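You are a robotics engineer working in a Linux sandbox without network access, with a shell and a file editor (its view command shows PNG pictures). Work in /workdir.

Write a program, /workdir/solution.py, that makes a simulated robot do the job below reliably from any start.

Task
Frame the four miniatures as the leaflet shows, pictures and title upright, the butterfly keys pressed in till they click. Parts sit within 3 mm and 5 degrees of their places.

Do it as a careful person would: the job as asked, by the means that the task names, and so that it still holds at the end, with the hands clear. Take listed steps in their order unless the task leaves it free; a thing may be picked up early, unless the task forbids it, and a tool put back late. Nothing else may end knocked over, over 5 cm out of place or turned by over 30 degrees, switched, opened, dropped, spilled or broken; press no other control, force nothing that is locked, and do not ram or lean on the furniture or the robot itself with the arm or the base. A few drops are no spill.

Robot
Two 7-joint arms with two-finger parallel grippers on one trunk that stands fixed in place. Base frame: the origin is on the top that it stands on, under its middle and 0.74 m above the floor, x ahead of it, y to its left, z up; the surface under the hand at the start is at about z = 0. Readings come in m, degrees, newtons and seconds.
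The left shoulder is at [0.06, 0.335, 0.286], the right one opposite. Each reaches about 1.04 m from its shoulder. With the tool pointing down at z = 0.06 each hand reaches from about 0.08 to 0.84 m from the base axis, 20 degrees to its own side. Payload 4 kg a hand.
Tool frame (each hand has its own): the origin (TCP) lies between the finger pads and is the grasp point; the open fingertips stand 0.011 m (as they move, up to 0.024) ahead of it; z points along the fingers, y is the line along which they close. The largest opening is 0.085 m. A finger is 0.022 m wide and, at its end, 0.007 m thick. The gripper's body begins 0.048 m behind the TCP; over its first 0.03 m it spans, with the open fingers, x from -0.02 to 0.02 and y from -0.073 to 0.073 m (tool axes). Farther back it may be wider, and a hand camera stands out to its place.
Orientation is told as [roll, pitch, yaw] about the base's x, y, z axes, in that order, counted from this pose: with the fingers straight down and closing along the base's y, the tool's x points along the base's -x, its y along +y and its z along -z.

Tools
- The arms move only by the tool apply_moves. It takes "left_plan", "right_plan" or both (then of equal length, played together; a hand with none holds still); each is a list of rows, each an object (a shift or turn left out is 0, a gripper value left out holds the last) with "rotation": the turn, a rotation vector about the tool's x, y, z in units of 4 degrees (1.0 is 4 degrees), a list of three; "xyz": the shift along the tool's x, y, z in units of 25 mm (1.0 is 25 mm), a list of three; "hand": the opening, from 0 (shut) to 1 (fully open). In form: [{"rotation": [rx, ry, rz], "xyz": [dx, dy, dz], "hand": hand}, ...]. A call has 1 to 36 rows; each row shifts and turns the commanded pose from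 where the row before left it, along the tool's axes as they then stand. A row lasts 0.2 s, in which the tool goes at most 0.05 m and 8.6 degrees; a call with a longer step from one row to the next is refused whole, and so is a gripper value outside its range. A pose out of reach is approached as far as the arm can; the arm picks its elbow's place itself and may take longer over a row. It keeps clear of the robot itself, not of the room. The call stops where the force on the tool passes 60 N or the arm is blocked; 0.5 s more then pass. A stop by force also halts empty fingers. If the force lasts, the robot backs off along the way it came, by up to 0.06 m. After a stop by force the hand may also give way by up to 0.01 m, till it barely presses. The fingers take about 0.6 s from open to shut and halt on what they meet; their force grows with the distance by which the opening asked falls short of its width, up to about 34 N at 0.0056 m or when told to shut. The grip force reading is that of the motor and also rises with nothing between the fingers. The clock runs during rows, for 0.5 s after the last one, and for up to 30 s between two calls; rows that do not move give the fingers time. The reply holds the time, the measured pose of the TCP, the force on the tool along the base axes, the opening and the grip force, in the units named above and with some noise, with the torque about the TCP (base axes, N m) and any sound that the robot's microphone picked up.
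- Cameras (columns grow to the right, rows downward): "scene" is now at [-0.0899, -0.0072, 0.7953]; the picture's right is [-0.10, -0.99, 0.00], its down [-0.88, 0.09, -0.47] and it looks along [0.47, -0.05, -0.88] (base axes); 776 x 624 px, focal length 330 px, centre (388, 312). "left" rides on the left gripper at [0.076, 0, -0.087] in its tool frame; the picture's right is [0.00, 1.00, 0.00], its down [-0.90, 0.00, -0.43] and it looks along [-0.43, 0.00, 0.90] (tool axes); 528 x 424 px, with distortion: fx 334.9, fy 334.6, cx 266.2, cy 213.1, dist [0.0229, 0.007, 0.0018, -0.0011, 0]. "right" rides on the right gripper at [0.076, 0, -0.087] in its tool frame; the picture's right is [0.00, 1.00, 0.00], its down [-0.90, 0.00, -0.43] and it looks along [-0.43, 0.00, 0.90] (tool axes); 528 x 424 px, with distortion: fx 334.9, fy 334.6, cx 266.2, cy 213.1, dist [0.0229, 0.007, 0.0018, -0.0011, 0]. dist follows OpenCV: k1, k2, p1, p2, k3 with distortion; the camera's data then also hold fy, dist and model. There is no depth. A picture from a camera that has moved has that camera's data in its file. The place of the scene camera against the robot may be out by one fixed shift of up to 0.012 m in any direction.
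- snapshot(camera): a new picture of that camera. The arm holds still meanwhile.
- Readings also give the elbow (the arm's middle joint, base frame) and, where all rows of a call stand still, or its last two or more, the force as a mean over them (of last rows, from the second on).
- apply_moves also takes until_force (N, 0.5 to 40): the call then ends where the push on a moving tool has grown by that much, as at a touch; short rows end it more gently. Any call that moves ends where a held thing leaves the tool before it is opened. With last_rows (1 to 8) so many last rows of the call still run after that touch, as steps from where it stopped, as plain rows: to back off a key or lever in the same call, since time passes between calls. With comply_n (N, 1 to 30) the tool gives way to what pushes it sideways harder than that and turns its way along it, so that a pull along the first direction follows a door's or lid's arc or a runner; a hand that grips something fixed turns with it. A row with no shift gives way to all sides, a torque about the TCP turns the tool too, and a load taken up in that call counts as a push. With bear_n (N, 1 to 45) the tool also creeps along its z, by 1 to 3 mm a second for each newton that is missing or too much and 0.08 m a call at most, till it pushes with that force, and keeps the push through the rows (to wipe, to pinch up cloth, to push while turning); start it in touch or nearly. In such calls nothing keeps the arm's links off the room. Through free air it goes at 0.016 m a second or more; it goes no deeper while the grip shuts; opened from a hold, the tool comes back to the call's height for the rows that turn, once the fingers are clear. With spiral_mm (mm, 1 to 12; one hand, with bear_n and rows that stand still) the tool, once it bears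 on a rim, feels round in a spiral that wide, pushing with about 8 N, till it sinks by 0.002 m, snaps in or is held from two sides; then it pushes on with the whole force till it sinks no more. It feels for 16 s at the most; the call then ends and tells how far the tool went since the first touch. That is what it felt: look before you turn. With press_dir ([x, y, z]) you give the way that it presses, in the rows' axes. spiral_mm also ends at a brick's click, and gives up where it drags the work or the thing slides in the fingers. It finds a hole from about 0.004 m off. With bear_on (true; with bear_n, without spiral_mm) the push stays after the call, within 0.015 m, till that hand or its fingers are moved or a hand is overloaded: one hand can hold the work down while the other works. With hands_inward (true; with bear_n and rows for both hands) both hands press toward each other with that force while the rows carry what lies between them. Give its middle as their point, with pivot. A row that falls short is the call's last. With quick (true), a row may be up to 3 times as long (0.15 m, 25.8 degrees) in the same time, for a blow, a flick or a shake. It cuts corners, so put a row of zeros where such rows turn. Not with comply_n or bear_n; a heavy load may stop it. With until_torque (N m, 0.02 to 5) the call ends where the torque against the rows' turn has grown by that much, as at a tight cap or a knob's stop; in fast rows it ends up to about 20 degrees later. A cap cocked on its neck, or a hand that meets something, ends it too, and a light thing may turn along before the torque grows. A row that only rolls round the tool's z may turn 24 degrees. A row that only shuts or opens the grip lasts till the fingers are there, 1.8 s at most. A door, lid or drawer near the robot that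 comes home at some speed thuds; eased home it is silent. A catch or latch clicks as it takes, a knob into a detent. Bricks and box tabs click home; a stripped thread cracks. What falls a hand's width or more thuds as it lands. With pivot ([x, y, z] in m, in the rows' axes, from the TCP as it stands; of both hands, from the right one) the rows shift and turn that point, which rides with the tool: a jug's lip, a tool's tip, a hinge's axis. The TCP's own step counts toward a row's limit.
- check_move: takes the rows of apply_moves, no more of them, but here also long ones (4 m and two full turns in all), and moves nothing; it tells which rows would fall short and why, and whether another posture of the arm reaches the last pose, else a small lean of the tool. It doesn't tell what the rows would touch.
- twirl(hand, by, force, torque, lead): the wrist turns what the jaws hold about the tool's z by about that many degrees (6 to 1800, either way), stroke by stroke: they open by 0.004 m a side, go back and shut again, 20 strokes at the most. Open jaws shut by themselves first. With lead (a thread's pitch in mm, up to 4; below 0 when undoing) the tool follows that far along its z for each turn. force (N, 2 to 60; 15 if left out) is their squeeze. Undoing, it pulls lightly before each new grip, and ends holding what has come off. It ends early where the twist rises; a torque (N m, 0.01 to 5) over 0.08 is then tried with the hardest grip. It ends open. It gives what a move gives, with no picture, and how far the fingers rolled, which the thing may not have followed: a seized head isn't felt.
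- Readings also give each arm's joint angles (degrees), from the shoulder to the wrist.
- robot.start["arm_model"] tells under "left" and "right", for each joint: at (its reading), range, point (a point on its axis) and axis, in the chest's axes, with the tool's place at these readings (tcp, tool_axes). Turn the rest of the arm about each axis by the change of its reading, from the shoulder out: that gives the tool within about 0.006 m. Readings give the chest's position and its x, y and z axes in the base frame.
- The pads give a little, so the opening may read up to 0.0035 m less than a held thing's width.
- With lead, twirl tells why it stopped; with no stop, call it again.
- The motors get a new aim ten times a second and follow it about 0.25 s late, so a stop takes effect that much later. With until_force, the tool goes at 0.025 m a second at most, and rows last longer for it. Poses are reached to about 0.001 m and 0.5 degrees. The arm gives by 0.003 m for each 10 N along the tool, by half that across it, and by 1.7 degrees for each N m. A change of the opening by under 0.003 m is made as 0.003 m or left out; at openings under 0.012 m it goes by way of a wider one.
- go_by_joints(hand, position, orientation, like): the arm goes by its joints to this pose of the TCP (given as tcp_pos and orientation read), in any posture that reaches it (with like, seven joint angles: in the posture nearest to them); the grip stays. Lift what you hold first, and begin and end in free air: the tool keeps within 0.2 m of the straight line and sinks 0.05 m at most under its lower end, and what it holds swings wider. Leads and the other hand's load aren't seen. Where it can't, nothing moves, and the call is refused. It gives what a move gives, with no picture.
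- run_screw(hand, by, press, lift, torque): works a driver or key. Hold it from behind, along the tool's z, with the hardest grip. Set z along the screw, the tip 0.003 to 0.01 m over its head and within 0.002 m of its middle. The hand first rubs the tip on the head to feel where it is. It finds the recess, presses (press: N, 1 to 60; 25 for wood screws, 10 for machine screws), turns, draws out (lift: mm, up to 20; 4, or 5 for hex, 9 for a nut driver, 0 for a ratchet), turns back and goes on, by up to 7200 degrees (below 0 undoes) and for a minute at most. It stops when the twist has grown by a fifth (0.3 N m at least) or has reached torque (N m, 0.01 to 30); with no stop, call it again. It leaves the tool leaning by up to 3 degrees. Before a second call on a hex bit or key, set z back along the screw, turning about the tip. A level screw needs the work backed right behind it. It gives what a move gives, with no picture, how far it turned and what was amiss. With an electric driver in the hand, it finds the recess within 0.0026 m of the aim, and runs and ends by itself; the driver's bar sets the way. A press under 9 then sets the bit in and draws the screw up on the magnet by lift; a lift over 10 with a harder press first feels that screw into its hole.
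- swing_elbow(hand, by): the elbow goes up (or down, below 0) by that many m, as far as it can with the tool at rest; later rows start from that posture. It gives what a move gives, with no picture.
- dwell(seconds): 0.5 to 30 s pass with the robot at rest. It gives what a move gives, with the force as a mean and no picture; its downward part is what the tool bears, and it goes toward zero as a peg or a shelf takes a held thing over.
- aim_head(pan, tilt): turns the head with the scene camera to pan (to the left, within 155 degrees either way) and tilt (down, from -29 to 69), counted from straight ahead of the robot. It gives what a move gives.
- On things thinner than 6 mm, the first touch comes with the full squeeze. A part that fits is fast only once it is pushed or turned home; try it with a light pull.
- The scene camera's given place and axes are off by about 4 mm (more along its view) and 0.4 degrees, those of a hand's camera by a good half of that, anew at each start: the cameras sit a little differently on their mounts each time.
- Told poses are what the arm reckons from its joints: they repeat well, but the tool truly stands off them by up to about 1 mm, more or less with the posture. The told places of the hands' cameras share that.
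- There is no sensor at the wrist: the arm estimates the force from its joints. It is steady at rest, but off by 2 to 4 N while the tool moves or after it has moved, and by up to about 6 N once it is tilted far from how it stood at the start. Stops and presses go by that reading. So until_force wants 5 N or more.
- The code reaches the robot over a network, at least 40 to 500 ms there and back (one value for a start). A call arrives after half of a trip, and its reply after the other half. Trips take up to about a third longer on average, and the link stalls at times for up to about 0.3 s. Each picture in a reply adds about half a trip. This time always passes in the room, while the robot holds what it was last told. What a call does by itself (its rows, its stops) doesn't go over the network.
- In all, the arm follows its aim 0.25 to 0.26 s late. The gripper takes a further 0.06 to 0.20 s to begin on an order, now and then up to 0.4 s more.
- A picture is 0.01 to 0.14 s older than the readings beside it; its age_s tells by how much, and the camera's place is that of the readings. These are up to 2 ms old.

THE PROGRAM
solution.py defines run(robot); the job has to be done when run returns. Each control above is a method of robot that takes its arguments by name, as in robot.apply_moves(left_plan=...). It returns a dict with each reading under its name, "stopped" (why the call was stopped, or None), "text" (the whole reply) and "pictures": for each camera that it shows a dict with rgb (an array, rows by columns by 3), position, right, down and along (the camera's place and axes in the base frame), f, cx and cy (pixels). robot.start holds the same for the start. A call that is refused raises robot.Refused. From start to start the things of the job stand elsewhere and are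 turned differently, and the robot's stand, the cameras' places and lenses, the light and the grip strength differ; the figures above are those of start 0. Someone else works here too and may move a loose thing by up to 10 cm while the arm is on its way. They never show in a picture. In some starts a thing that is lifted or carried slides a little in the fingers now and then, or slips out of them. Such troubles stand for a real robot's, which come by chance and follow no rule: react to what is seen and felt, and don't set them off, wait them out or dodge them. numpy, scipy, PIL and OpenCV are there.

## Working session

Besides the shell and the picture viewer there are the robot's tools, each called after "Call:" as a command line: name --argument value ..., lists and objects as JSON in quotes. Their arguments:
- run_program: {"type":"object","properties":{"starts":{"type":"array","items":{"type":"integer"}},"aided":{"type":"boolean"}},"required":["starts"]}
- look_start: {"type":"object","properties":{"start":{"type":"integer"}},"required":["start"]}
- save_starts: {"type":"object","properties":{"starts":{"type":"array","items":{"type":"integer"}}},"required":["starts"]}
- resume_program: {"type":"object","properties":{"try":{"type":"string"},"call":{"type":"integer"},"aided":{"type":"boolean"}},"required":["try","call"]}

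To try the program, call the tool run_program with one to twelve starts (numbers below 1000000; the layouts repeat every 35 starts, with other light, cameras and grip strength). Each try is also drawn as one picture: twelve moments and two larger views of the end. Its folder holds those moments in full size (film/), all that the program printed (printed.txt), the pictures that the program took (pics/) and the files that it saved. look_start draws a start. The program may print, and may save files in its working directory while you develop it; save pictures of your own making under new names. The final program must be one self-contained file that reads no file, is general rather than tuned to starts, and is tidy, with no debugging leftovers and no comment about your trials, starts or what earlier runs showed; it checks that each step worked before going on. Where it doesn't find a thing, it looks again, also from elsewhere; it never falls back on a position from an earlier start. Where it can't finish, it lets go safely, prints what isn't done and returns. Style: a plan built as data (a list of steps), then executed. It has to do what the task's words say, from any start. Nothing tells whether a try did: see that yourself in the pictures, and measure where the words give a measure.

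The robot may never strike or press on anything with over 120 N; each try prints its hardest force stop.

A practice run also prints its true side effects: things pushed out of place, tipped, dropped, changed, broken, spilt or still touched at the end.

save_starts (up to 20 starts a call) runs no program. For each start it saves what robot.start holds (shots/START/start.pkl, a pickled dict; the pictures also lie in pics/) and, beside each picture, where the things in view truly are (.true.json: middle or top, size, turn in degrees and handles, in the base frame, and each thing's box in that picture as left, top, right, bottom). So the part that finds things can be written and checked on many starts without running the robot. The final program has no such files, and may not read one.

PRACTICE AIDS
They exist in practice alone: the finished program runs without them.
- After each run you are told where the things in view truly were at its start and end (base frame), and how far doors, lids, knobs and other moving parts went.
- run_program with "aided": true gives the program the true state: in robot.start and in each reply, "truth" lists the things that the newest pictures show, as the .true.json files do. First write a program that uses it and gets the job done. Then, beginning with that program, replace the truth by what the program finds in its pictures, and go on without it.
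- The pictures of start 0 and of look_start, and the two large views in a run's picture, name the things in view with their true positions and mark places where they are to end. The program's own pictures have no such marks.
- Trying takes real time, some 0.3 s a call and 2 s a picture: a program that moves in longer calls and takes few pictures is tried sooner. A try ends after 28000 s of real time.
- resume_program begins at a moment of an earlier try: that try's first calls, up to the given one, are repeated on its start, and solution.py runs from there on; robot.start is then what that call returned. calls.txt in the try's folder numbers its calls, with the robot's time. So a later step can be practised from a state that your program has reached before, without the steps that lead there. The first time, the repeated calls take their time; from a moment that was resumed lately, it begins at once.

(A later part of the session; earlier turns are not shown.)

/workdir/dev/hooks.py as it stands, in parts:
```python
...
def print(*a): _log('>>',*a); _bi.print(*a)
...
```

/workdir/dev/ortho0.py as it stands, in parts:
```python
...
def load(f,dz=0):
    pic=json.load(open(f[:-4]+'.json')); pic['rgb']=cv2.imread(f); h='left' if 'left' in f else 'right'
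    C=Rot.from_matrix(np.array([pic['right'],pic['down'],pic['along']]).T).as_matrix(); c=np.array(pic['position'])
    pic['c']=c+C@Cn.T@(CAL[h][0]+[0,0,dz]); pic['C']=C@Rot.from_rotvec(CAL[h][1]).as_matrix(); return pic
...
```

Call:
run_program --starts '[195,196,199,206,201,188,191,184,186,187,178,197]' --aided true

```text
start 195: the program ran to its end; ended at 929 s after 402 calls; force stops 0; side effects: none; picture: runs/030_start195/film.png
truly, at the start (base frame, m): green miniature painting middle [0.103, -0.017, 0.006], turned 68.0 degrees; yellow miniature painting middle [0.399, -0.531, 0.006], turned 38.0 degrees; red miniature painting middle [0.251, -0.463, 0.006], turned -105.0 degrees; blue miniature painting middle [0.351, -0.095, 0.006], turned -127.0 degrees; pinned moulding middle [0.541, -0.653, 0.016], turned 173.0 degrees; moulding middle [0.382, 0.045, 0.011], turned -14.0 degrees; moulding middle [0.197, -0.558, 0.011], turned -165.0 degrees; moulding middle [0.432, 0.163, 0.011], turned 178.0 degrees; title plate middle [0.579, -0.586, 0.005], turned 9.0 degrees; butterfly key middle [0.247, 0.134, 0.007], turned -173.0 degrees; butterfly key middle [0.215, -0.072, 0.007], turned -163.0 degrees; butterfly key middle [0.504, -0.211, 0.007], turned 75.0 degrees; sketchbook middle [0.355, -0.825, 0.009], turned -95.0 degrees; frame back middle [0.345, -0.27, 0.015], turned -90.0 degrees; leaflet middle [0.648, -0.314, 0.133], turned -89.0 degrees; masking tape roll middle [0.675, -0.84, 0.012], turned -90.0 degrees
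truly, at the end (base frame, m): green miniature painting middle [0.38, -0.234, 0.021], turned -90.0 degrees; yellow miniature painting middle [0.38, -0.305, 0.021], turned -90.0 degrees; red miniature painting middle [0.307, -0.234, 0.021], turned -90.0 degrees; blue miniature painting middle [0.308, -0.306, 0.021], turned -90.0 degrees; pinned moulding middle [0.248, -0.269, 0.031], turned -90.0 degrees; moulding middle [0.344, -0.365, 0.026], turned 0.0 degrees; moulding middle [0.344, -0.173, 0.026], turned -180.0 degrees; moulding middle [0.44, -0.269, 0.026], turned 90.0 degrees; title plate middle [0.248, -0.27, 0.042], turned -90.0 degrees; butterfly key middle [0.44, -0.173, 0.034], turned -90.0 degrees; butterfly key middle [0.248, -0.365, 0.034], turned 90.0 degrees; butterfly key middle [0.248, -0.173, 0.034], turned -180.0 degrees; butterfly key middle [0.44, -0.365, 0.034], turned 0.0 degrees; sketchbook middle [0.355, -0.825, 0.009], turned -95.0 degrees
fit the green miniature: the green miniature slipped out of the fingers
fit the top moulding: the moulding is no longer where it was
fit the top right key: the butterfly key slipped out of the fingers
fit the top right key: the butterfly key lies on another face than it seemed
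The miniatures are framed.
calls 402 sim 929.1 real 1613

start 196: the program ran to its end; ended at 563 s after 276 calls; force stops 0; side effects: none; picture: runs/030_start196/film.png
truly, at the start (base frame, m): green miniature painting middle [0.358, 0.162, 0.006], turned -94.0 degrees; yellow miniature painting middle [0.616, 0.054, 0.006], turned -73.0 degrees; red miniature painting middle [0.6, -0.09, 0.006], turned -60.0 degrees; blue miniature painting middle [0.251, 0.149, 0.006], turned 17.0 degrees; pinned moulding middle [0.821, -0.039, 0.016], turned 104.0 degrees; moulding middle [0.147, -0.023, 0.011], turned 86.0 degrees; moulding middle [0.712, -0.073, 0.011], turned 104.0 degrees; moulding middle [0.251, -0.266, 0.011], turned 23.0 degrees; title plate middle [0.625, 0.167, 0.005], turned -98.0 degrees; butterfly key middle [0.401, -0.164, 0.007], turned 17.0 degrees; butterfly key middle [0.219, -0.015, 0.007], turned -142.0 degrees; butterfly key middle [0.272, -0.152, 0.007], turned 59.0 degrees; butterfly key middle [0.205, 0.036, 0.007], turned 9.0 degrees; frame back middle [0.42, -0.005, 0.015], turned 0.0 degrees; leaflet middle [0.42, 0.319, 0.133], turned 0.0 degrees
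truly, at the end (base frame, m): green miniature painting middle [0.384, 0.03, 0.021], turned 0.0 degrees; yellow miniature painting middle [0.456, 0.031, 0.021], turned 0.0 degrees; red miniature painting middle [0.384, -0.041, 0.021], turned 1.0 degrees; blue miniature painting middle [0.457, -0.04, 0.021], turned 1.0 degrees; pinned moulding middle [0.421, -0.101, 0.031], turned 0.0 degrees; moulding middle [0.419, 0.091, 0.026], turned -179.0 degrees; moulding middle [0.324, -0.006, 0.026], turned -89.0 degrees; moulding middle [0.516, -0.005, 0.026], turned 91.0 degrees; title plate middle [0.421, -0.102, 0.042], turned 1.0 degrees; butterfly key middle [0.517, -0.101, 0.034], turned 0.0 degrees; butterfly key middle [0.323, 0.09, 0.034], turned 180.0 degrees; butterfly key middle [0.325, -0.102, 0.034], turned 91.0 degrees; butterfly key middle [0.515, 0.091, 0.034], turned -90.0 degrees; leaflet middle [0.42, 0.319, 0.133], turned 0.0 degrees; frame back middle [0.42, -0.005, 0.015], turned 0.0 degrees
The miniatures are framed.
calls 276 sim 563.2 real 1103

start 199: the program ran to its end; ended at 613 s after 281 calls; force stops 0; side effects: none; picture: runs/030_start199/film.png
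truly, at the start (base frame, m): green miniature painting middle [0.145, -0.044, 0.006], turned 94.0 degrees; yellow miniature painting middle [0.569, -0.644, 0.006], turned -27.0 degrees; red miniature painting middle [0.398, -0.656, 0.006], turned 21.0 degrees; blue miniature painting middle [0.524, 0.005, 0.006], turned 177.0 degrees; pinned moulding middle [0.3, -0.457, 0.016], turned 16.0 degrees; moulding middle [0.341, 0.036, 0.011], turned -8.0 degrees; moulding middle [0.204, -0.554, 0.011], turned -179.0 degrees; moulding middle [0.314, 0.154, 0.011], turned -161.0 degrees; title plate middle [0.417, -0.57, 0.005], turned -155.0 degrees; butterfly key middle [0.212, -0.109, 0.007], turned 143.0 degrees; butterfly key middle [0.249, -0.028, 0.007], turned 32.0 degrees; butterfly key middle [0.444, -0.062, 0.007], turned -133.0 degrees; butterfly key middle [0.194, -0.203, 0.007], turned 57.0 degrees; leaflet middle [0.654, -0.284, 0.133], turned -95.0 degrees; frame back middle [0.345, -0.27, 0.015], turned -90.0 degrees; sketchbook middle [0.355, -0.825, 0.009], turned -95.0 degrees
truly, at the end (base frame, m): green miniature painting middle [0.381, -0.235, 0.021], turned -90.0 degrees; yellow miniature painting middle [0.381, -0.306, 0.021], turned -90.0 degrees; red miniature painting middle [0.309, -0.234, 0.021], turned -90.0 degrees; blue miniature painting middle [0.309, -0.306, 0.021], turned -90.0 degrees; pinned moulding middle [0.249, -0.27, 0.031], turned -90.0 degrees; moulding middle [0.345, -0.366, 0.026], turned 0.0 degrees; moulding middle [0.345, -0.174, 0.026], turned -180.0 degrees; moulding middle [0.441, -0.27, 0.026], turned 90.0 degrees; title plate middle [0.249, -0.271, 0.042], turned -90.0 degrees; butterfly key middle [0.249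, -0.175, 0.034], turned -180.0 degrees; butterfly key middle [0.441, -0.366, 0.034], turned 0.0 degrees; butterfly key middle [0.441, -0.174, 0.034], turned -90.0 degrees; butterfly key middle [0.249, -0.366, 0.034], turned 90.0 degrees; sketchbook middle [0.355, -0.825, 0.009], turned -95.0 degrees
The miniatures are framed.
calls 281 sim 612.5 real 1112

start 206: the program ran to its end; ended at 659 s after 297 calls; force stops 0; side effects: none; picture: runs/030_start206/film.png
truly, at the start (base frame, m): green miniature painting middle [0.103, 0.091, 0.006], turned 89.0 degrees; yellow miniature painting middle [0.242, -0.292, 0.006], turned -60.0 degrees; red miniature painting middle [0.347, -0.245, 0.006], turned -53.0 degrees; blue miniature painting middle [0.52, 0.142, 0.006], turned 163.0 degrees; pinned moulding middle [0.334, -0.462, 0.016], turned 168.0 degrees; moulding middle [0.169, 0.242, 0.011], turned 178.0 degrees; moulding middle [0.244, -0.386, 0.011], turned 2.0 degrees; moulding middle [0.423, 0.363, 0.011], turned -176.0 degrees; title plate middle [0.572, -0.482, 0.005], turned -50.0 degrees; butterfly key middle [0.361, 0.144, 0.007], turned -170.0 degrees; butterfly key middle [0.385, 0.215, 0.007], turned -80.0 degrees; butterfly key middle [0.15, -0.15, 0.007], turned 7.0 degrees; butterfly key middle [0.413, 0.138, 0.007], turned 48.0 degrees; leaflet middle [0.622, -0.187, 0.133], turned -76.0 degrees; frame back middle [0.345, -0.07, 0.015], turned -90.0 degrees; shut pencil case middle [0.365, 0.485, 0.017], turned -82.0 degrees
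truly, at the end (base frame, m): green miniature painting middle [0.381, -0.034, 0.021], turned -90.0 degrees; yellow miniature painting middle [0.381, -0.106, 0.021], turned -90.0 degrees; red miniature painting middle [0.309, -0.034, 0.021], turned -90.0 degrees; blue miniature painting middle [0.31, -0.106, 0.021], turned -90.0 degrees; pinned moulding middle [0.249, -0.07, 0.031], turned -90.0 degrees; moulding middle [0.345, 0.026, 0.026], turned -180.0 degrees; moulding middle [0.345, -0.166, 0.026], turned 0.0 degrees; moulding middle [0.441, -0.07, 0.026], turned 90.0 degrees; title plate middle [0.248, -0.07, 0.042], turned -90.0 degrees; butterfly key middle [0.249, 0.025, 0.034], turned -180.0 degrees; butterfly key middle [0.441, 0.026, 0.034], turned -90.0 degrees; butterfly key middle [0.249, -0.166, 0.034], turned 90.0 degrees; butterfly key middle [0.441, -0.166, 0.034], turned 0.0 degrees; sketchbook middle [0.355, -0.625, 0.009], turned -95.0 degrees; shut pencil case middle [0.365, 0.485, 0.017], turned -82.0 degrees
fit the pinned moulding: the moulding is no longer where it was
fit the pinned moulding: the moulding slipped out of the fingers
fit the right moulding: the moulding slipped out of the fingers
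The miniatures are framed.
calls 297 sim 659.2 real 1172

start 201: the program ran to its end; ended at 595 s after 278 calls; force stops 0; side effects: none; picture: runs/030_start201/film.png
truly, at the start (base frame, m): green miniature painting middle [0.25, 0.104, 0.006], turned 77.0 degrees; yellow miniature painting middle [0.132, -0.134, 0.006], turned -34.0 degrees; red miniature painting middle [0.414, -0.239, 0.006], turned 160.0 degrees; blue miniature painting middle [0.516, 0.17, 0.006], turned -140.0 degrees; pinned moulding middle [0.238, -0.474, 0.016], turned 12.0 degrees; moulding middle [0.294, 0.242, 0.011], turned 2.0 degrees; moulding middle [0.413, -0.321, 0.011], turned -5.0 degrees; moulding middle [0.384, 0.325, 0.011], turned 168.0 degrees; title plate middle [0.576, -0.434, 0.005], turned 134.0 degrees; butterfly key middle [0.138, -0.019, 0.007], turned -132.0 degrees; butterfly key middle [0.096, 0.159, 0.007], turned -94.0 degrees; butterfly key middle [0.498, -0.094, 0.007], turned 103.0 degrees; butterfly key middle [0.133, 0.095, 0.007], turned 106.0 degrees; leaflet middle [0.653, -0.133, 0.133], turned -91.0 degrees; frame back middle [0.345, -0.07, 0.015], turned -90.0 degrees; brush tin middle [0.688, 0.517, 0.101], turned -90.0 degrees
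truly, at the end (base frame, m): green miniature painting middle [0.381, -0.034, 0.021], turned -90.0 degrees; yellow miniature painting middle [0.381, -0.106, 0.021], turned -90.0 degrees; red miniature painting middle [0.31, -0.034, 0.021], turned -90.0 degrees; blue miniature painting middle [0.31, -0.106, 0.021], turned -90.0 degrees; pinned moulding middle [0.249, -0.071, 0.031], turned -90.0 degrees; moulding middle [0.346, -0.166, 0.026], turned 0.0 degrees; moulding middle [0.442, -0.07, 0.026], turned 90.0 degrees; moulding middle [0.345, 0.026, 0.026], turned -180.0 degrees; title plate middle [0.249, -0.071, 0.042], turned -90.0 degrees; butterfly key middle [0.249, -0.167, 0.034], turned -90.0 degrees; butterfly key middle [0.441, 0.026, 0.034], turned -90.0 degrees; butterfly key middle [0.249, 0.026, 0.034], turned -180.0 degrees; butterfly key middle [0.442, -0.166, 0.034], turned 0.0 degrees; sketchbook middle [0.355, -0.625, 0.009], turned -95.0 degrees; shut pencil case middle [0.365, 0.485, 0.017], turned -82.0 degrees
The miniatures are framed.
calls 278 sim 594.6 real 1052

start 188: the program ran to its end; ended at 566 s after 294 calls; force stops 0; side effects: none; picture: runs/030_start188/film.png
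truly, at the start (base frame, m): green miniature painting middle [0.32, -0.075, 0.006], turned -87.0 degrees; yellow miniature painting middle [0.234, -0.437, 0.006], turned 78.0 degrees; red miniature painting middle [0.499, -0.46, 0.006], turned 138.0 degrees; blue miniature painting middle [0.499, -0.089, 0.006], turned -8.0 degrees; pinned moulding middle [0.179, -0.663, 0.016], turned -166.0 degrees; moulding middle [0.401, 0.055, 0.011], turned 11.0 degrees; moulding middle [0.193, -0.52, 0.011], turned 174.0 degrees; moulding middle [0.441, 0.16, 0.011], turned -5.0 degrees; title plate middle [0.464, -0.583, 0.005], turned -114.0 degrees; butterfly key middle [0.155, -0.154, 0.007], turned -146.0 degrees; butterfly key middle [0.155, -0.062, 0.007], turned -145.0 degrees; butterfly key middle [0.561, -0.018, 0.007], turned 8.0 degrees; butterfly key middle [0.137, -0.009, 0.007], turned 105.0 degrees; leaflet middle [0.666, -0.311, 0.133], turned -89.0 degrees; frame back middle [0.345, -0.27, 0.015], turned -90.0 degrees
truly, at the end (base frame, m): green miniature painting middle [0.381, -0.234, 0.021], turned -90.0 degrees; yellow miniature painting middle [0.381, -0.306, 0.021], turned -90.0 degrees; red miniature painting middle [0.309, -0.234, 0.021], turned -90.0 degrees; blue miniature painting middle [0.309, -0.307, 0.021], turned -90.0 degrees; pinned moulding middle [0.249, -0.271, 0.031], turned -90.0 degrees; moulding middle [0.345, -0.367, 0.026], turned 0.0 degrees; moulding middle [0.345, -0.175, 0.026], turned -180.0 degrees; moulding middle [0.441, -0.271, 0.026], turned 90.0 degrees; title plate middle [0.249, -0.271, 0.042], turned -90.0 degrees; butterfly key middle [0.249, -0.367, 0.034], turned -90.0 degrees; butterfly key middle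 [0.249, -0.175, 0.034], turned -180.0 degrees; butterfly key middle [0.441, -0.366, 0.034], turned 0.0 degrees; butterfly key middle [0.441, -0.175, 0.034], turned 90.0 degrees; sketchbook middle [0.355, -0.825, 0.009], turned -95.0 degrees
fit the yellow miniature: there is no free way for the arm
fit the bottom right key: the butterfly key is no longer where it was
The miniatures are framed.
calls 294 sim 566.1 real 1035

start 191: the program ran to its end; ended at 531 s after 257 calls; force stops 0; side effects: none; picture: runs/030_start191/film.png
truly, at the start (base frame, m): green miniature painting middle [0.241, 0.394, 0.006], turned -7.0 degrees; yellow miniature painting middle [0.52, 0.3, 0.006], turned -161.0 degrees; red miniature painting middle [0.506, 0.082, 0.006], turned 2.0 degrees; blue miniature painting middle [0.449, 0.517, 0.006], turned 158.0 degrees; pinned moulding middle [0.4, -0.184, 0.016], turned 1.0 degrees; moulding middle [0.078, 0.494, 0.011], turned -172.0 degrees; moulding middle [0.198, -0.059, 0.011], turned 139.0 degrees; moulding middle [0.444, 0.645, 0.011], turned -14.0 degrees; title plate middle [0.534, -0.084, 0.005], turned -77.0 degrees; butterfly key middle [0.513, 0.379, 0.007], turned 75.0 degrees; butterfly key middle [0.122, 0.179, 0.007], turned 161.0 degrees; butterfly key middle [0.147, 0.119, 0.007], turned -138.0 degrees; butterfly key middle [0.351, 0.458, 0.007], turned 44.0 degrees; frame back middle [0.345, 0.23, 0.015], turned -90.0 degrees; leaflet middle [0.669, 0.23, 0.133], turned -90.0 degrees; shut pencil case middle [0.365, 0.785, 0.017], turned -82.0 degrees
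truly, at the end (base frame, m): green miniature painting middle [0.381, 0.266, 0.021], turned -90.0 degrees; yellow miniature painting middle [0.382, 0.195, 0.021], turned -90.0 degrees; red miniature painting middle [0.309, 0.267, 0.021], turned -90.0 degrees; blue miniature painting middle [0.31, 0.195, 0.021], turned -90.0 degrees; pinned moulding middle [0.25, 0.231, 0.031], turned -90.0 degrees; moulding middle [0.346, 0.327, 0.026], turned 180.0 degrees; moulding middle [0.442, 0.23, 0.026], turned 90.0 degrees; moulding middle [0.346, 0.134, 0.026], turned 0.0 degrees; title plate middle [0.249, 0.231, 0.042], turned -90.0 degrees; butterfly key middle [0.442, 0.326, 0.034], turned 90.0 degrees; butterfly key middle [0.25, 0.328, 0.034], turned -180.0 degrees; butterfly key middle [0.25, 0.135, 0.034], turned -90.0 degrees; butterfly key middle [0.442, 0.134, 0.034], turned 0.0 degrees; sketchbook middle [0.355, -0.665, 0.009], turned -85.0 degrees; shut pencil case middle [0.365, 0.785, 0.017], turned -82.0 degrees
The miniatures are framed.
calls 257 sim 531.2 real 964

start 184: the program ran to its end; ended at 608 s after 305 calls; force stops 0; side effects: none; picture: runs/030_start184/film.png
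truly, at the start (base frame, m): green miniature painting middle [0.567, 0.258, 0.006], turned -37.0 degrees; yellow miniature painting middle [0.388, -0.245, 0.006], turned 91.0 degrees; red miniature painting middle [0.276, -0.254, 0.006], turned 60.0 degrees; blue miniature painting middle [0.418, 0.344, 0.006], turned 104.0 degrees; pinned moulding middle [0.296, -0.458, 0.016], turned -174.0 degrees; moulding middle [0.124, 0.152, 0.011], turned 174.0 degrees; moulding middle [0.268, -0.369, 0.011], turned 2.0 degrees; moulding middle [0.306, 0.246, 0.011], turned 10.0 degrees; title plate middle [0.468, -0.405, 0.005], turned 66.0 degrees; butterfly key middle [0.287, 0.104, 0.007], turned -69.0 degrees; butterfly key middle [0.496, -0.101, 0.007], turned 12.0 degrees; butterfly key middle [0.169, -0.013, 0.007], turned -38.0 degrees; butterfly key middle [0.143, 0.253, 0.007], turned -136.0 degrees; frame back middle [0.345, -0.07, 0.015], turned -90.0 degrees; brush tin middle [0.688, 0.517, 0.101], turned -90.0 degrees; leaflet middle [0.65, -0.067, 0.133], turned -96.0 degrees
truly, at the end (base frame, m): green miniature painting middle [0.38, -0.034, 0.021], turned -90.0 degrees; yellow miniature painting middle [0.381, -0.107, 0.021], turned -90.0 degrees; red miniature painting middle [0.309, -0.034, 0.021], turned -90.0 degrees; blue miniature painting middle [0.309, -0.106, 0.021], turned -90.0 degrees; pinned moulding middle [0.249, -0.07, 0.031], turned -90.0 degrees; moulding middle [0.441, -0.07, 0.026], turned 90.0 degrees; moulding middle [0.345, -0.166, 0.026], turned 0.0 degrees; moulding middle [0.345, 0.026, 0.026], turned -180.0 degrees; title plate middle [0.249, -0.071, 0.042], turned -90.0 degrees; butterfly key middle [0.441, 0.026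, 0.034], turned -90.0 degrees; butterfly key middle [0.441, -0.166, 0.034], turned 0.0 degrees; butterfly key middle [0.249, 0.025, 0.034], turned 0.0 degrees; butterfly key middle [0.249, -0.166, 0.034], turned -91.0 degrees; sketchbook middle [0.355, -0.625, 0.009], turned -95.0 degrees; shut pencil case middle [0.365, 0.485, 0.017], turned -82.0 degrees
fit the blue miniature: the blue miniature slipped out of the fingers
fit the blue miniature: the blue miniature slipped out of the fingers
The miniatures are framed.
calls 305 sim 608.4 real 1099

start 186: the program ran to its end; ended at 571 s after 277 calls; force stops 0; side effects: none; picture: runs/030_start186/film.png
truly, at the start (base frame, m): green miniature painting middle [0.194, -0.092, 0.006], turned 174.0 degrees; yellow miniature painting middle [0.501, -0.469, 0.006], turned 79.0 degrees; red miniature painting middle [0.408, -0.569, 0.006], turned 149.0 degrees; blue miniature painting middle [0.479, -0.031, 0.006], turned -161.0 degrees; pinned moulding middle [0.191, -0.674, 0.016], turned -176.0 degrees; moulding middle [0.223, 0.037, 0.011], turned 177.0 degrees; moulding middle [0.21, -0.45, 0.011], turned -180.0 degrees; moulding middle [0.132, 0.147, 0.011], turned 25.0 degrees; title plate middle [0.466, -0.682, 0.005], turned 165.0 degrees; butterfly key middle [0.317, -0.114, 0.007], turned -16.0 degrees; butterfly key middle [0.404, 0.082, 0.007], turned 57.0 degrees; butterfly key middle [0.162, -0.018, 0.007], turned 5.0 degrees; butterfly key middle [0.359, -0.049, 0.007], turned 166.0 degrees; leaflet middle [0.657, -0.243, 0.133], turned -89.0 degrees; sketchbook middle [0.355, -0.825, 0.009], turned -95.0 degrees; masking tape roll middle [0.675, -0.84, 0.012],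 turned -90.0 degrees
truly, at the end (base frame, m): green miniature painting middle [0.382, -0.235, 0.021], turned -90.0 degrees; yellow miniature painting middle [0.382, -0.306, 0.021], turned -90.0 degrees; red miniature painting middle [0.31, -0.234, 0.021], turned -90.0 degrees; blue miniature painting middle [0.31, -0.307, 0.021], turned -90.0 degrees; pinned moulding middle [0.249, -0.271, 0.031], turned -90.0 degrees; moulding middle [0.442, -0.27, 0.026], turned 90.0 degrees; moulding middle [0.346, -0.174, 0.026], turned -180.0 degrees; moulding middle [0.345, -0.366, 0.026], turned 0.0 degrees; title plate middle [0.249, -0.271, 0.042], turned -90.0 degrees; butterfly key middle [0.249, -0.367, 0.034], turned -90.0 degrees; butterfly key middle [0.441, -0.366, 0.034], turned 0.0 degrees; butterfly key middle [0.25, -0.175, 0.034], turned 0.0 degrees; butterfly key middle [0.441, -0.174, 0.034], turned 91.0 degrees; sketchbook middle [0.355, -0.825, 0.009], turned -95.0 degrees
fit the yellow miniature: the yellow miniature is no longer where it was
The miniatures are framed.
calls 277 sim 571.2 real 1061

start 187: the program ran to its end; ended at 621 s after 322 calls; force stops 0; side effects: none; picture: runs/030_start187/film.png
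truly, at the start (base frame, m): green miniature painting middle [0.072, 0.233, 0.006], turned 66.0 degrees; yellow miniature painting middle [0.202, -0.107, 0.006], turned 163.0 degrees; red miniature painting middle [0.575, -0.145, 0.006], turned -178.0 degrees; blue miniature painting middle [0.31, 0.294, 0.006], turned -6.0 degrees; pinned moulding middle [0.236, -0.274, 0.016], turned 4.0 degrees; moulding middle [0.333, 0.384, 0.011], turned 176.0 degrees; moulding middle [0.349, -0.213, 0.011], turned 2.0 degrees; moulding middle [0.439, 0.476, 0.011], turned 1.0 degrees; title plate middle [0.41, -0.118, 0.005], turned 119.0 degrees; butterfly key middle [0.536, 0.362, 0.007], turned 35.0 degrees; butterfly key middle [0.241, 0.471, 0.007], turned -21.0 degrees; butterfly key middle [0.372, 0.54, 0.007], turned 139.0 degrees; butterfly key middle [0.232, 0.283, 0.007], turned -54.0 degrees; shut pencil case middle [0.365, 0.685, 0.017], turned -82.0 degrees; frame back middle [0.345, 0.13, 0.015], turned -90.0 degrees; leaflet middle [0.669, 0.13, 0.133], turned -90.0 degrees
truly, at the end (base frame, m): green miniature painting middle [0.381, 0.166, 0.021], turned -90.0 degrees; yellow miniature painting middle [0.381, 0.094, 0.021], turned -90.0 degrees; red miniature painting middle [0.309, 0.166, 0.021], turned -90.0 degrees; blue miniature painting middle [0.309, 0.094, 0.021], turned -90.0 degrees; pinned moulding middle [0.249, 0.13, 0.031], turned -90.0 degrees; moulding middle [0.345, 0.226, 0.026], turned 180.0 degrees; moulding middle [0.441, 0.13, 0.026], turned 90.0 degrees; moulding middle [0.345, 0.034, 0.026], turned 0.0 degrees; title plate middle [0.248, 0.13, 0.042], turned -90.0 degrees; butterfly key middle [0.441, 0.034, 0.034], turned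 0.0 degrees; butterfly key middle [0.249, 0.034, 0.034], turned -90.0 degrees; butterfly key middle [0.441, 0.226, 0.034], turned 90.0 degrees; butterfly key middle [0.249, 0.226, 0.034], turned 0.0 degrees; shut pencil case middle [0.365, 0.685, 0.017], turned -82.0 degrees; sketchbook middle [0.355, -0.765, 0.009], turned -85.0 degrees
fit the yellow miniature: the yellow miniature slipped out of the fingers
fit the yellow miniature: the yellow miniature slipped out of the fingers
The miniatures are framed.
calls 322 sim 621.0 real 1134

start 178: the program ran to its end; ended at 508 s after 261 calls; force stops 0; side effects: none; picture: runs/030_start178/film.png
truly, at the start (base frame, m): green miniature painting middle [0.51, 0.181, 0.006], turned 91.0 degrees; yellow miniature painting middle [0.239, -0.057, 0.006], turned -90.0 degrees; red miniature painting middle [0.468, -0.046, 0.006], turned 1.0 degrees; blue miniature painting middle [0.434, 0.356, 0.006], turned -151.0 degrees; pinned moulding middle [0.243, -0.275, 0.016], turned 3.0 degrees; moulding middle [0.208, 0.458, 0.011], turned 41.0 degrees; moulding middle [0.402, -0.182, 0.011], turned 6.0 degrees; moulding middle [0.516, 0.343, 0.011], turned -95.0 degrees; title plate middle [0.611, -0.21, 0.005], turned 1.0 degrees; butterfly key middle [0.1, 0.215, 0.007], turned 139.0 degrees; butterfly key middle [0.095, 0.132, 0.007], turned -159.0 degrees; butterfly key middle [0.354, 0.479, 0.007], turned 39.0 degrees; butterfly key middle [0.438, 0.537, 0.007], turned 157.0 degrees; shut pencil case middle [0.365, 0.685, 0.017], turned -82.0 degrees; frame back middle [0.345, 0.13, 0.015], turned -90.0 degrees; brush tin middle [0.688, 0.717, 0.101], turned -90.0 degrees
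truly, at the end (base frame, m): green miniature painting middle [0.38, 0.166, 0.021], turned -90.0 degrees; yellow miniature painting middle [0.38, 0.094, 0.021], turned -90.0 degrees; red miniature painting middle [0.309, 0.166, 0.021], turned -90.0 degrees; blue miniature painting middle [0.309, 0.093, 0.021], turned -90.0 degrees; pinned moulding middle [0.248, 0.13, 0.031], turned -90.0 degrees; moulding middle [0.441, 0.129, 0.026], turned 90.0 degrees; moulding middle [0.344, 0.034, 0.026], turned 0.0 degrees; moulding middle [0.345, 0.226, 0.026], turned 180.0 degrees; title plate middle [0.248, 0.13, 0.042], turned -90.0 degrees; butterfly key middle [0.249, 0.227, 0.034], turned -180.0 degrees; butterfly key middle [0.248, 0.034, 0.034], turned 90.0 degrees; shut pencil case middle [0.365, 0.685, 0.017], turned -82.0 degrees; sketchbook middle [0.355, -0.765, 0.009], turned -85.0 degrees
The miniatures are framed.
calls 261 sim 507.6 real 952

start 197: the program ran to its end; ended at 554 s after 272 calls; force stops 0; side effects: none; picture: runs/030_start197/film.png
truly, at the start (base frame, m): yellow miniature painting middle [0.203, -0.041, 0.006], turned 89.0 degrees; red miniature painting middle [0.458, 0.167, 0.006], turned 2.0 degrees; blue miniature painting middle [0.399, 0.358, 0.006], turned -84.0 degrees; pinned moulding middle [0.271, -0.275, 0.016], turned 6.0 degrees; moulding middle [0.37, 0.433, 0.011], turned -2.0 degrees; moulding middle [0.398, -0.174, 0.011], turned -11.0 degrees; moulding middle [0.358, 0.542, 0.011], turned -20.0 degrees; title plate middle [0.571, -0.245, 0.005], turned 88.0 degrees; butterfly key middle [0.097, 0.235, 0.007], turned -61.0 degrees; butterfly key middle [0.152, 0.171, 0.007], turned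 -162.0 degrees; butterfly key middle [0.195, 0.28, 0.007], turned -3.0 degrees; frame back middle [0.295, 0.13, 0.015], turned -90.0 degrees; leaflet middle [0.615, 0.122, 0.133], turned -90.0 degrees; brush tin middle [0.638, 0.717, 0.101], turned -90.0 degrees; shut pencil case middle [0.315, 0.685, 0.017], turned -82.0 degrees
truly, at the end (base frame, m): green miniature painting middle [0.331, 0.166, 0.021], turned -90.0 degrees; yellow miniature painting middle [0.331, 0.095, 0.021], turned -90.0 degrees; red miniature painting middle [0.258, 0.167, 0.021], turned -90.0 degrees; blue miniature painting middle [0.259, 0.095, 0.021], turned -90.0 degrees; pinned moulding middle [0.199, 0.13, 0.031], turned -90.0 degrees; moulding middle [0.295, 0.035, 0.026], turned 0.0 degrees; moulding middle [0.391, 0.131, 0.026], turned 90.0 degrees; moulding middle [0.294, 0.227, 0.026], turned -180.0 degrees; title plate middle [0.198, 0.13, 0.042], turned -89.0 degrees; butterfly key middle [0.199, 0.034, 0.034], turned -89.0 degrees; butterfly key middle [0.391, 0.035, 0.034], turned -179.0 degrees; butterfly key middle [0.39, 0.227, 0.034], turned 91.0 degrees; butterfly key middle [0.198, 0.227, 0.034], turned 0.0 degrees; shut pencil case middle [0.315, 0.685, 0.017], turned -82.0 degrees; sketchbook middle [0.305, -0.765, 0.009], turned -85.0 degrees
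The miniatures are framed.
calls 272 sim 553.6 real 999
```

```bash
cd /workdir; grep -n "no free way" -B45 -A14 runs/030_start188/log.txt | grep -v "fit resting\|fit lying\|fit right_face" | cut -c1-260
```

```text
40-22 snapshot right
41-     fit inspect MOULDING [401.61, 52.22, 0.0, 0.0, 0.0, 12.39] d [2.06, 5.57, 0.0, -0.0, 0.0, 1.52] sup 0.31 seen 0.12
44-23 apply r  t 76.4 [321.0, -75.1, 50.3] [-0.1, -0.2, -87.5] F [1.9, 0.5, -0.1] w 69.2 0.1 [22, 37, -31, 120, 35, 32, 14]  
45-24 snapshot right
46-     fit check_before_grip MINIATURE [321.21, -75.79, -0.02, -0.0, 0.0, -86.88] d [0.92, 0.14, -0.02, -0.0, 0.0, 0.43] sup 0.78 seen 1.00
47-25 apply r {'until_force': 8.0} t 79.2 [320.9, -75.6, 24.6] [-0.1, -0.2, -87.0] F [-0.1, -2.8, 1.0] w 69.2 0.0 [24, 40, -28, 121, 40, 28, 10]  
48-26 apply r  t 81.0 [320.9, -75.6, 24.7] [0.0, -0.1, -87.0] F [-0.1, -2.7, 1.3] w 55.9 21.6 [24, 40, -28, 121, 40, 28, 10]  
49-27 apply r  t 82.6 [320.9, -76.1, 84.8] [-0.1, -0.2, -87.0] F [0.3, -0.7, -1.6] w 55.9 21.4 [18, 33, -36, 119, 32, 38, 18]  
50-28 go_by r  t 84.8 [380.8, -235.1, 95.1] [0.2, -0.2, -90.4] F [0.2, -1.4, -0.8] w 55.9 22.1 [-13, 30, -39, 124, 32, 37, 40]  
51-29 snapshot right
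52-     fit held green miniature [381.55, -235.76, 69.96, 0.17, -0.21, -90.62] d [0.41, 0.67, -0.42, -0.03, -0.11, -0.22] sup 0.89 seen 0.73
53-     fit measure group [381.29, -235.11, 15.22, -0.02, 0.03, -90.2] d [0.31, 0.31, 0.22, -0.02, 0.03, 0.0] sup 0.87 seen 0.62
54-30 apply r  t 86.6 [380.1, -234.7, 63.2] [0.1, -0.2, -89.8] F [0.6, 0.6, 1.3] w 55.9 22.3 [-9, 33, -34, 125, 37, 31, 36]  
55-31 apply r {'until_force': 8.0} t 89.5 [380.5, -234.6, 39.6] [0.1, -0.1, -89.9] F [0.2, 0.1, 0.2] w 55.9 21.5 [-5, 36, -30, 126, 41, 27, 33] stopped in row 11 (right hand): touch 
56-32 apply r  t 90.7 [380.6, -234.6, 39.6] [0.1, -0.1, -89.9] F [0.5, 0.1, -0.2] w 61.2 0.1 [-5, 36, -30, 126, 41, 27, 33]  
57-33 apply r  t 91.9 [380.2, -234.7, 75.4] [0.2, -0.1, -89.9] F [-0.3, 0.9, -2.4] w 61.2 0.1 [-10, 32, -36, 125, 35, 33, 38]  
58-34 apply r  t 92.9 [381.0, -234.3, 134.8] [0.0, 0.1, -90.4] F [-0.4, -0.1, -1.6] w 85.2 0.1 [-18, 25, -44, 120, 25, 44, 47]  
59-35 snapshot right
60-     fit sits group [345.11, -270.32, 15.19, 0.01, 0.03, -90.19] d [-0.35, 0.25, 0.19, 0.01, 0.03, 0.02] sup 0.95 seen 0.92
61-     fit sits MINIATURE [381.15, -233.36, 16.77, 0.01, -0.07, -90.26] d [-1.08, -0.08, 1.05, 0.0, -0.1, -0.07] sup 0.89 seen 1.00
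62-36 go_by r  t 99.0 [277.0, -443.8, 118.7] [-0.2, 19.8, -12.9] F [1.7, -0.6, -1.9] w 85.2 0.1 [-67, 43, -65, 120, 37, 68, 145]  
63-37 snapshot right
64-     fit inspect MOULDING [192.69, -519.91, -0.0, -0.0, -0.0, 173.92] d [0.81, -0.59, -0.0, -0.0, -0.0, 0.03] sup 0.89 seen 0.73
67-38 go_by r  t 102.0 [225.2, -474.8, 116.5] [0.0, 20.0, -102.3] F [-0.5, 1.6, 3.5] w 85.2 0.0 [-96, 27, -46, 132, 5, 42, 124]  
68-39 snapshot right
69-     fit inspect MOULDING [192.23, -519.44, -0.01, -0.0, -0.0, 173.87] d [0.51, -0.43, -0.0, -0.0, -0.0, -0.05] sup 0.86 seen 0.64
72-40 apply r  t 103.8 [232.1, -442.7, 53.5] [0.0, 20.0, -102.1] F [0.2, 0.6, 0.8] w 69.2 0.1 [-83, 36, -37, 139, 12, 24, 116]  
73-41 snapshot right
74-     fit check_before_grip MINIATURE [233.73, -436.95, 0.04, -0.0, 0.0, 77.84] d [-0.43, -0.37, 0.01, -0.0, 0.0, 0.03] sup 0.93 seen 1.00
75-42 apply r {'until_force': 8.0} t 106.6 [232.3, -443.0, 27.3] [0.0, 20.0, -102.1] F [0.6, -0.9, 1.3] w 69.2 0.1 [-79, 40, -32, 140, 15, 18, 114]  
76-43 apply r  t 108.0 [232.2, -442.8, 27.4] [0.0, 20.0, -102.1] F [0.4, -1.1, 1.8] w 55.9 21.8 [-79, 40, -32, 140, 15, 18, 114]  
77-44 apply r  t 109.5 [231.9, -443.8, 87.3] [0.0, 20.0, -102.0] F [2.9, 0.7, -1.4] w 55.9 21.8 [-89, 30, -44, 137, 8, 32, 118]  
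78-45 go_by_joints REFUSED it found no way there; nothing moved
79-46 go_by r  t 114.4 [294.3, -366.7, 128.0] [-15.1, 2.6, -144.3] F [0.3, 0.2, 1.1] w 55.9 21.7 [-60, 24, -48, 129, 8, 45, 42]  
80-47 go_by_joints REFUSED it found no way there; nothing moved
81-48 go_by r  t 115.3 [294.2, -366.7, 128.0] [-15.1, 2.6, -144.3] F [0.4, 0.2, 1.1] w 55.9 22.0 [-60, 24, -48, 129, 8, 45, 42]  
82-49 go_by_joints REFUSED it found no way there; nothing moved
83-50 go_by r  t 116.2 [294.2, -366.7, 128.0] [-15.1, 2.6, -144.3] F [0.3, 0.2, 1.1] w 55.9 22.1 [-60, 24, -48, 129, 8, 45, 42]  
84-51 go_by_joints REFUSED it found no way there; nothing moved
85:>> fit the yellow miniature: there is no free way for the arm
86-52 go_by r  t 117.7 [307.0, -425.6, 125.4] [-7.9, -0.3, -153.2] F [2.8, -0.6, -1.0] w 55.9 21.6 [-64, 24, -48, 128, 18, 44, 30]  
87-53 go_by r  t 122.2 [388.7, -509.9, 87.5] [0.1, 19.7, -179.8] F [-0.1, -1.1, -2.0] w 55.9 21.5 [-82, 41, -63, 133, 78, 26, -40]  
88-54 apply r  t 123.2 [388.5, -510.5, 57.1] [0.1, 19.7, -179.8] F [1.1, -0.9, -0.2] w 55.9 21.4 [-77, 43, -54, 134, 93, 22, -53]  
89-55 apply r {'until_force': 6} t 126.3 [388.6, -510.0, 27.3] [0.1, 19.8, -179.8] F [1.0, 0.8, 1.9] w 55.9 21.7 [-76, 50, -54, 135, 108, 27, -65] stopped in row 12 (right hand): touch 
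90-56 apply r  t 127.5 [388.6, -510.1, 27.2] [0.1, 19.8, -179.8] F [1.0, 0.6, 1.8] w 60.9 0.0 [-76, 50, -54, 135, 108, 27, -65]  
91-57 apply r  t 128.7 [375.8, -510.5, 59.9] [0.1, 19.8, -179.8] F [1.9, -0.8, -1.2] w 61.2 0.0 [-79, 42, -54, 136, 94, 20, -53]  
92-58 apply r  t 129.6 [376.0, -510.3, 80.2] [0.1, 19.8, -179.8] F [-0.3, 0.5, -0.6] w 61.2 0.1 [-81, 39, -57, 135, 81, 20, -41]  
93-59 apply r  t 131.1 [376.0, -510.3, 80.0] [0.1, 19.8, -179.8] F [-0.3, 0.5, -0.6] w 85.2 0.1 [-81, 39, -57, 135, 81, 20, -41]  
94-60 go_by r  t 134.6 [394.3, -510.3, 120.2] [0.0, 0.2, 179.9] F [-0.6, -1.2, 0.7] w 85.2 0.0 [-57, 31, -40, 114, 28, 45, 1]  
95-61 snapshot right
96-     fit inspect MINIATURE [497.94, -460.68, -0.0, 0.0, 0.0, -41.79] d [3.42, -1.7, -0.0, 0.0, 0.0, -1.4] sup 0.99 seen 0.39
97-     fit inspect PLATE [466.13, -575.2, -0.01, 0.0, -0.0, 65.58] d [-1.54, -2.32, -0.0, 0.0, 0.0, -1.01] sup 0.72 seen 1.00
```

View /workdir/runs/030_start178/film.png

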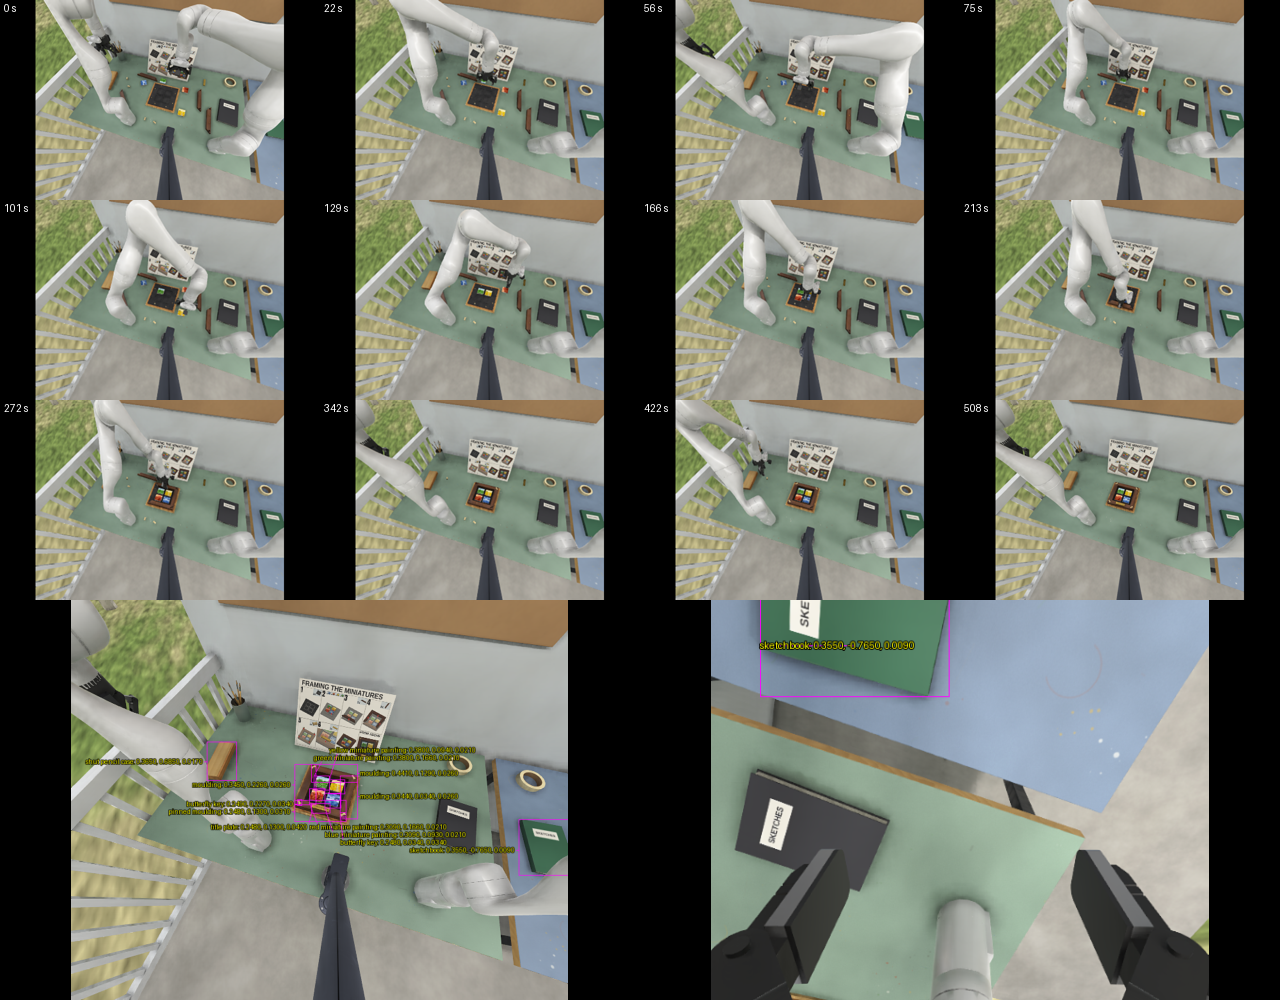

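```bash
cd /workdir; ls runs/030_start178/pics | tail -6; python3 - <<'E'
import pickle,glob,numpy as np
L=pickle.load(open('runs/030_start188/log.pkl','rb'))
for n,name,kw,r in L:
    if 44<=n<=53 and name=='go_by_joints': print(n,np.round(np.array(kw['position'])*1000).tolist(),np.round(kw['orientation']).tolist(),np.round(kw['like']).tolist(), r if isinstance(r,str) else 'ok')
print()
# all refusals in the recent runs
for f in sorted(glob.glob('runs/0[12]9_*/log.pkl')+glob.glob('runs/02[0-8]_*/log.pkl')+glob.glob('runs/03*_*/log.pkl')):
    L=pickle.load(open(f,'rb')); last=None
    for n,name,kw,r in L:
        if isinstance(r,str) and name=='go_by_joints':
            h=kw['hand']; print(f.split('/')[1],n,h[0],np.round(np.array(last[h+'_tcp_pos'])*1000).astype(int).tolist(),np.round(last[h+'_joint angles']).astype(int).tolist(),'->',np.round(np.array(kw['position'])*1000).astype(int).tolist(),np.round(kw['orientation']).astype(int).tolist(),np.round(kw['like']).astype(int).tolist(),r[:40])
        elif isinstance(r,dict) and 'left_joint angles' in r: last=r
E
```

```text
295_right.json
295_right.png
298_right.json
298_right.png
300_right.json
300_right.png
45 [339.0, -366.0, 155.0] [14.0, 1.0, 132.0] [3.0, 17.0, 0.0, 121.0, 12.0, 53.0, -59.0] it found no way there; nothing moved
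46 [294.0, -367.0, 128.0] [-15.0, 2.0, -144.0] [-62.0, 23.0, -51.0, 130.0, 9.0, 45.0, 41.0] ok
47 [381.0, -300.0, 97.0] [0.0, 20.0, 90.0] [23.0, 27.0, 0.0, 123.0, 28.0, 42.0, -136.0] it found no way there; nothing moved
48 [294.0, -367.0, 128.0] [-15.0, 2.0, -144.0] [-62.0, 23.0, -51.0, 130.0, 9.0, 45.0, 41.0] ok
49 [381.0, -300.0, 97.0] [0.0, 20.0, 90.0] [23.0, 27.0, 0.0, 123.0, 28.0, 42.0, -136.0] it found no way there; nothing moved
50 [294.0, -367.0, 128.0] [-15.0, 2.0, -144.0] [-62.0, 23.0, -51.0, 130.0, 9.0, 45.0, 41.0] ok
51 [381.0, -300.0, 97.0] [0.0, 20.0, 90.0] [23.0, 27.0, 0.0, 123.0, 28.0, 42.0, -136.0] it found no way there; nothing moved
52 [307.0, -426.0, 126.0] [-8.0, -0.0, -153.0] [-66.0, 23.0, -51.0, 129.0, 18.0, 44.0, 30.0] ok
53 [388.0, -510.0, 87.0] [0.0, 20.0, 180.0] [-85.0, 42.0, -67.0, 135.0, 79.0, 28.0, -41.0] ok

025_start13 45 r [232, -443, 88] [-90, 30, -45, 137, 8, 32, 117] -> [339, -366, 155] [14, 1, 132] [3, 17, 0, 121, 12, 53, -60] it found no way there; nothing moved
025_start13 47 r [294, -367, 128] [-60, 24, -49, 129, 9, 44, 42] -> [380, -300, 97] [0, 20, 90] [23, 27, 0, 123, 28, 42, -136] it found no way there; nothing moved
025_start20 303 r [169, -479, 92] [-99, 30, -43, 135, 14, 41, 136] -> [210, -415, 151] [-1, -24, 157] [-28, 16, 0, 129, 1, 59, 4] it found no way there; nothing moved
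025_start20 304 r [169, -479, 92] [-99, 30, -43, 135, 14, 41, 136] -> [210, -415, 129] [-1, -24, 157] [-28, 19, 0, 130, 1, 54, 4] it found no way there; nothing moved
025_start20 306 r [209, -416, 219] [-28, 8, 0, 122, 1, 74, 5] -> [272, -343, 89] [0, 20, 45] [43, 29, 41, 133, -9, 40, -130] it found no way there; nothing moved
026_start55 285 r [170, -480, 93] [-100, 30, -43, 135, 14, 41, 136] -> [210, -416, 151] [-1, -24, 157] [-28, 16, 0, 129, 1, 59, 4] it found no way there; nothing moved
026_start55 286 r [170, -480, 93] [-100, 30, -43, 135, 14, 41, 136] -> [210, -416, 129] [-1, -24, 157] [-28, 19, 0, 130, 1, 54, 4] it found no way there; nothing moved
030_start188 45 r [232, -444, 87] [-89, 30, -44, 137, 8, 32, 118] -> [339, -366, 155] [14, 1, 132] [3, 17, 0, 121, 12, 53, -59] it found no way there; nothing moved
030_start188 47 r [294, -367, 128] [-60, 24, -48, 129, 8, 45, 42] -> [381, -300, 97] [0, 20, 90] [23, 27, 0, 123, 28, 42, -136] it found no way there; nothing moved
030_start188 49 r [294, -367, 128] [-60, 24, -48, 129, 8, 45, 42] -> [381, -300, 97] [0, 20, 90] [23, 27, 0, 123, 28, 42, -136] it found no way there; nothing moved
030_start188 51 r [294, -367, 128] [-60, 24, -48, 129, 8, 45, 42] -> [381, -300, 97] [0, 20, 90] [23, 27, 0, 123, 28, 42, -136] it found no way there; nothing moved
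030_start195 355 r [169, -478, 92] [-100, 29, -42, 135, 13, 41, 136] -> [210, -415, 151] [-1, -24, 157] [-28, 16, 0, 129, 1, 59, 4] it found no way there; nothing moved
030_start195 356 r [169, -478, 92] [-100, 29, -42, 135, 13, 41, 136] -> [210, -415, 129] [-1, -24, 157] [-28, 19, 0, 131, 1, 54, 4] it found no way there; nothing moved
```

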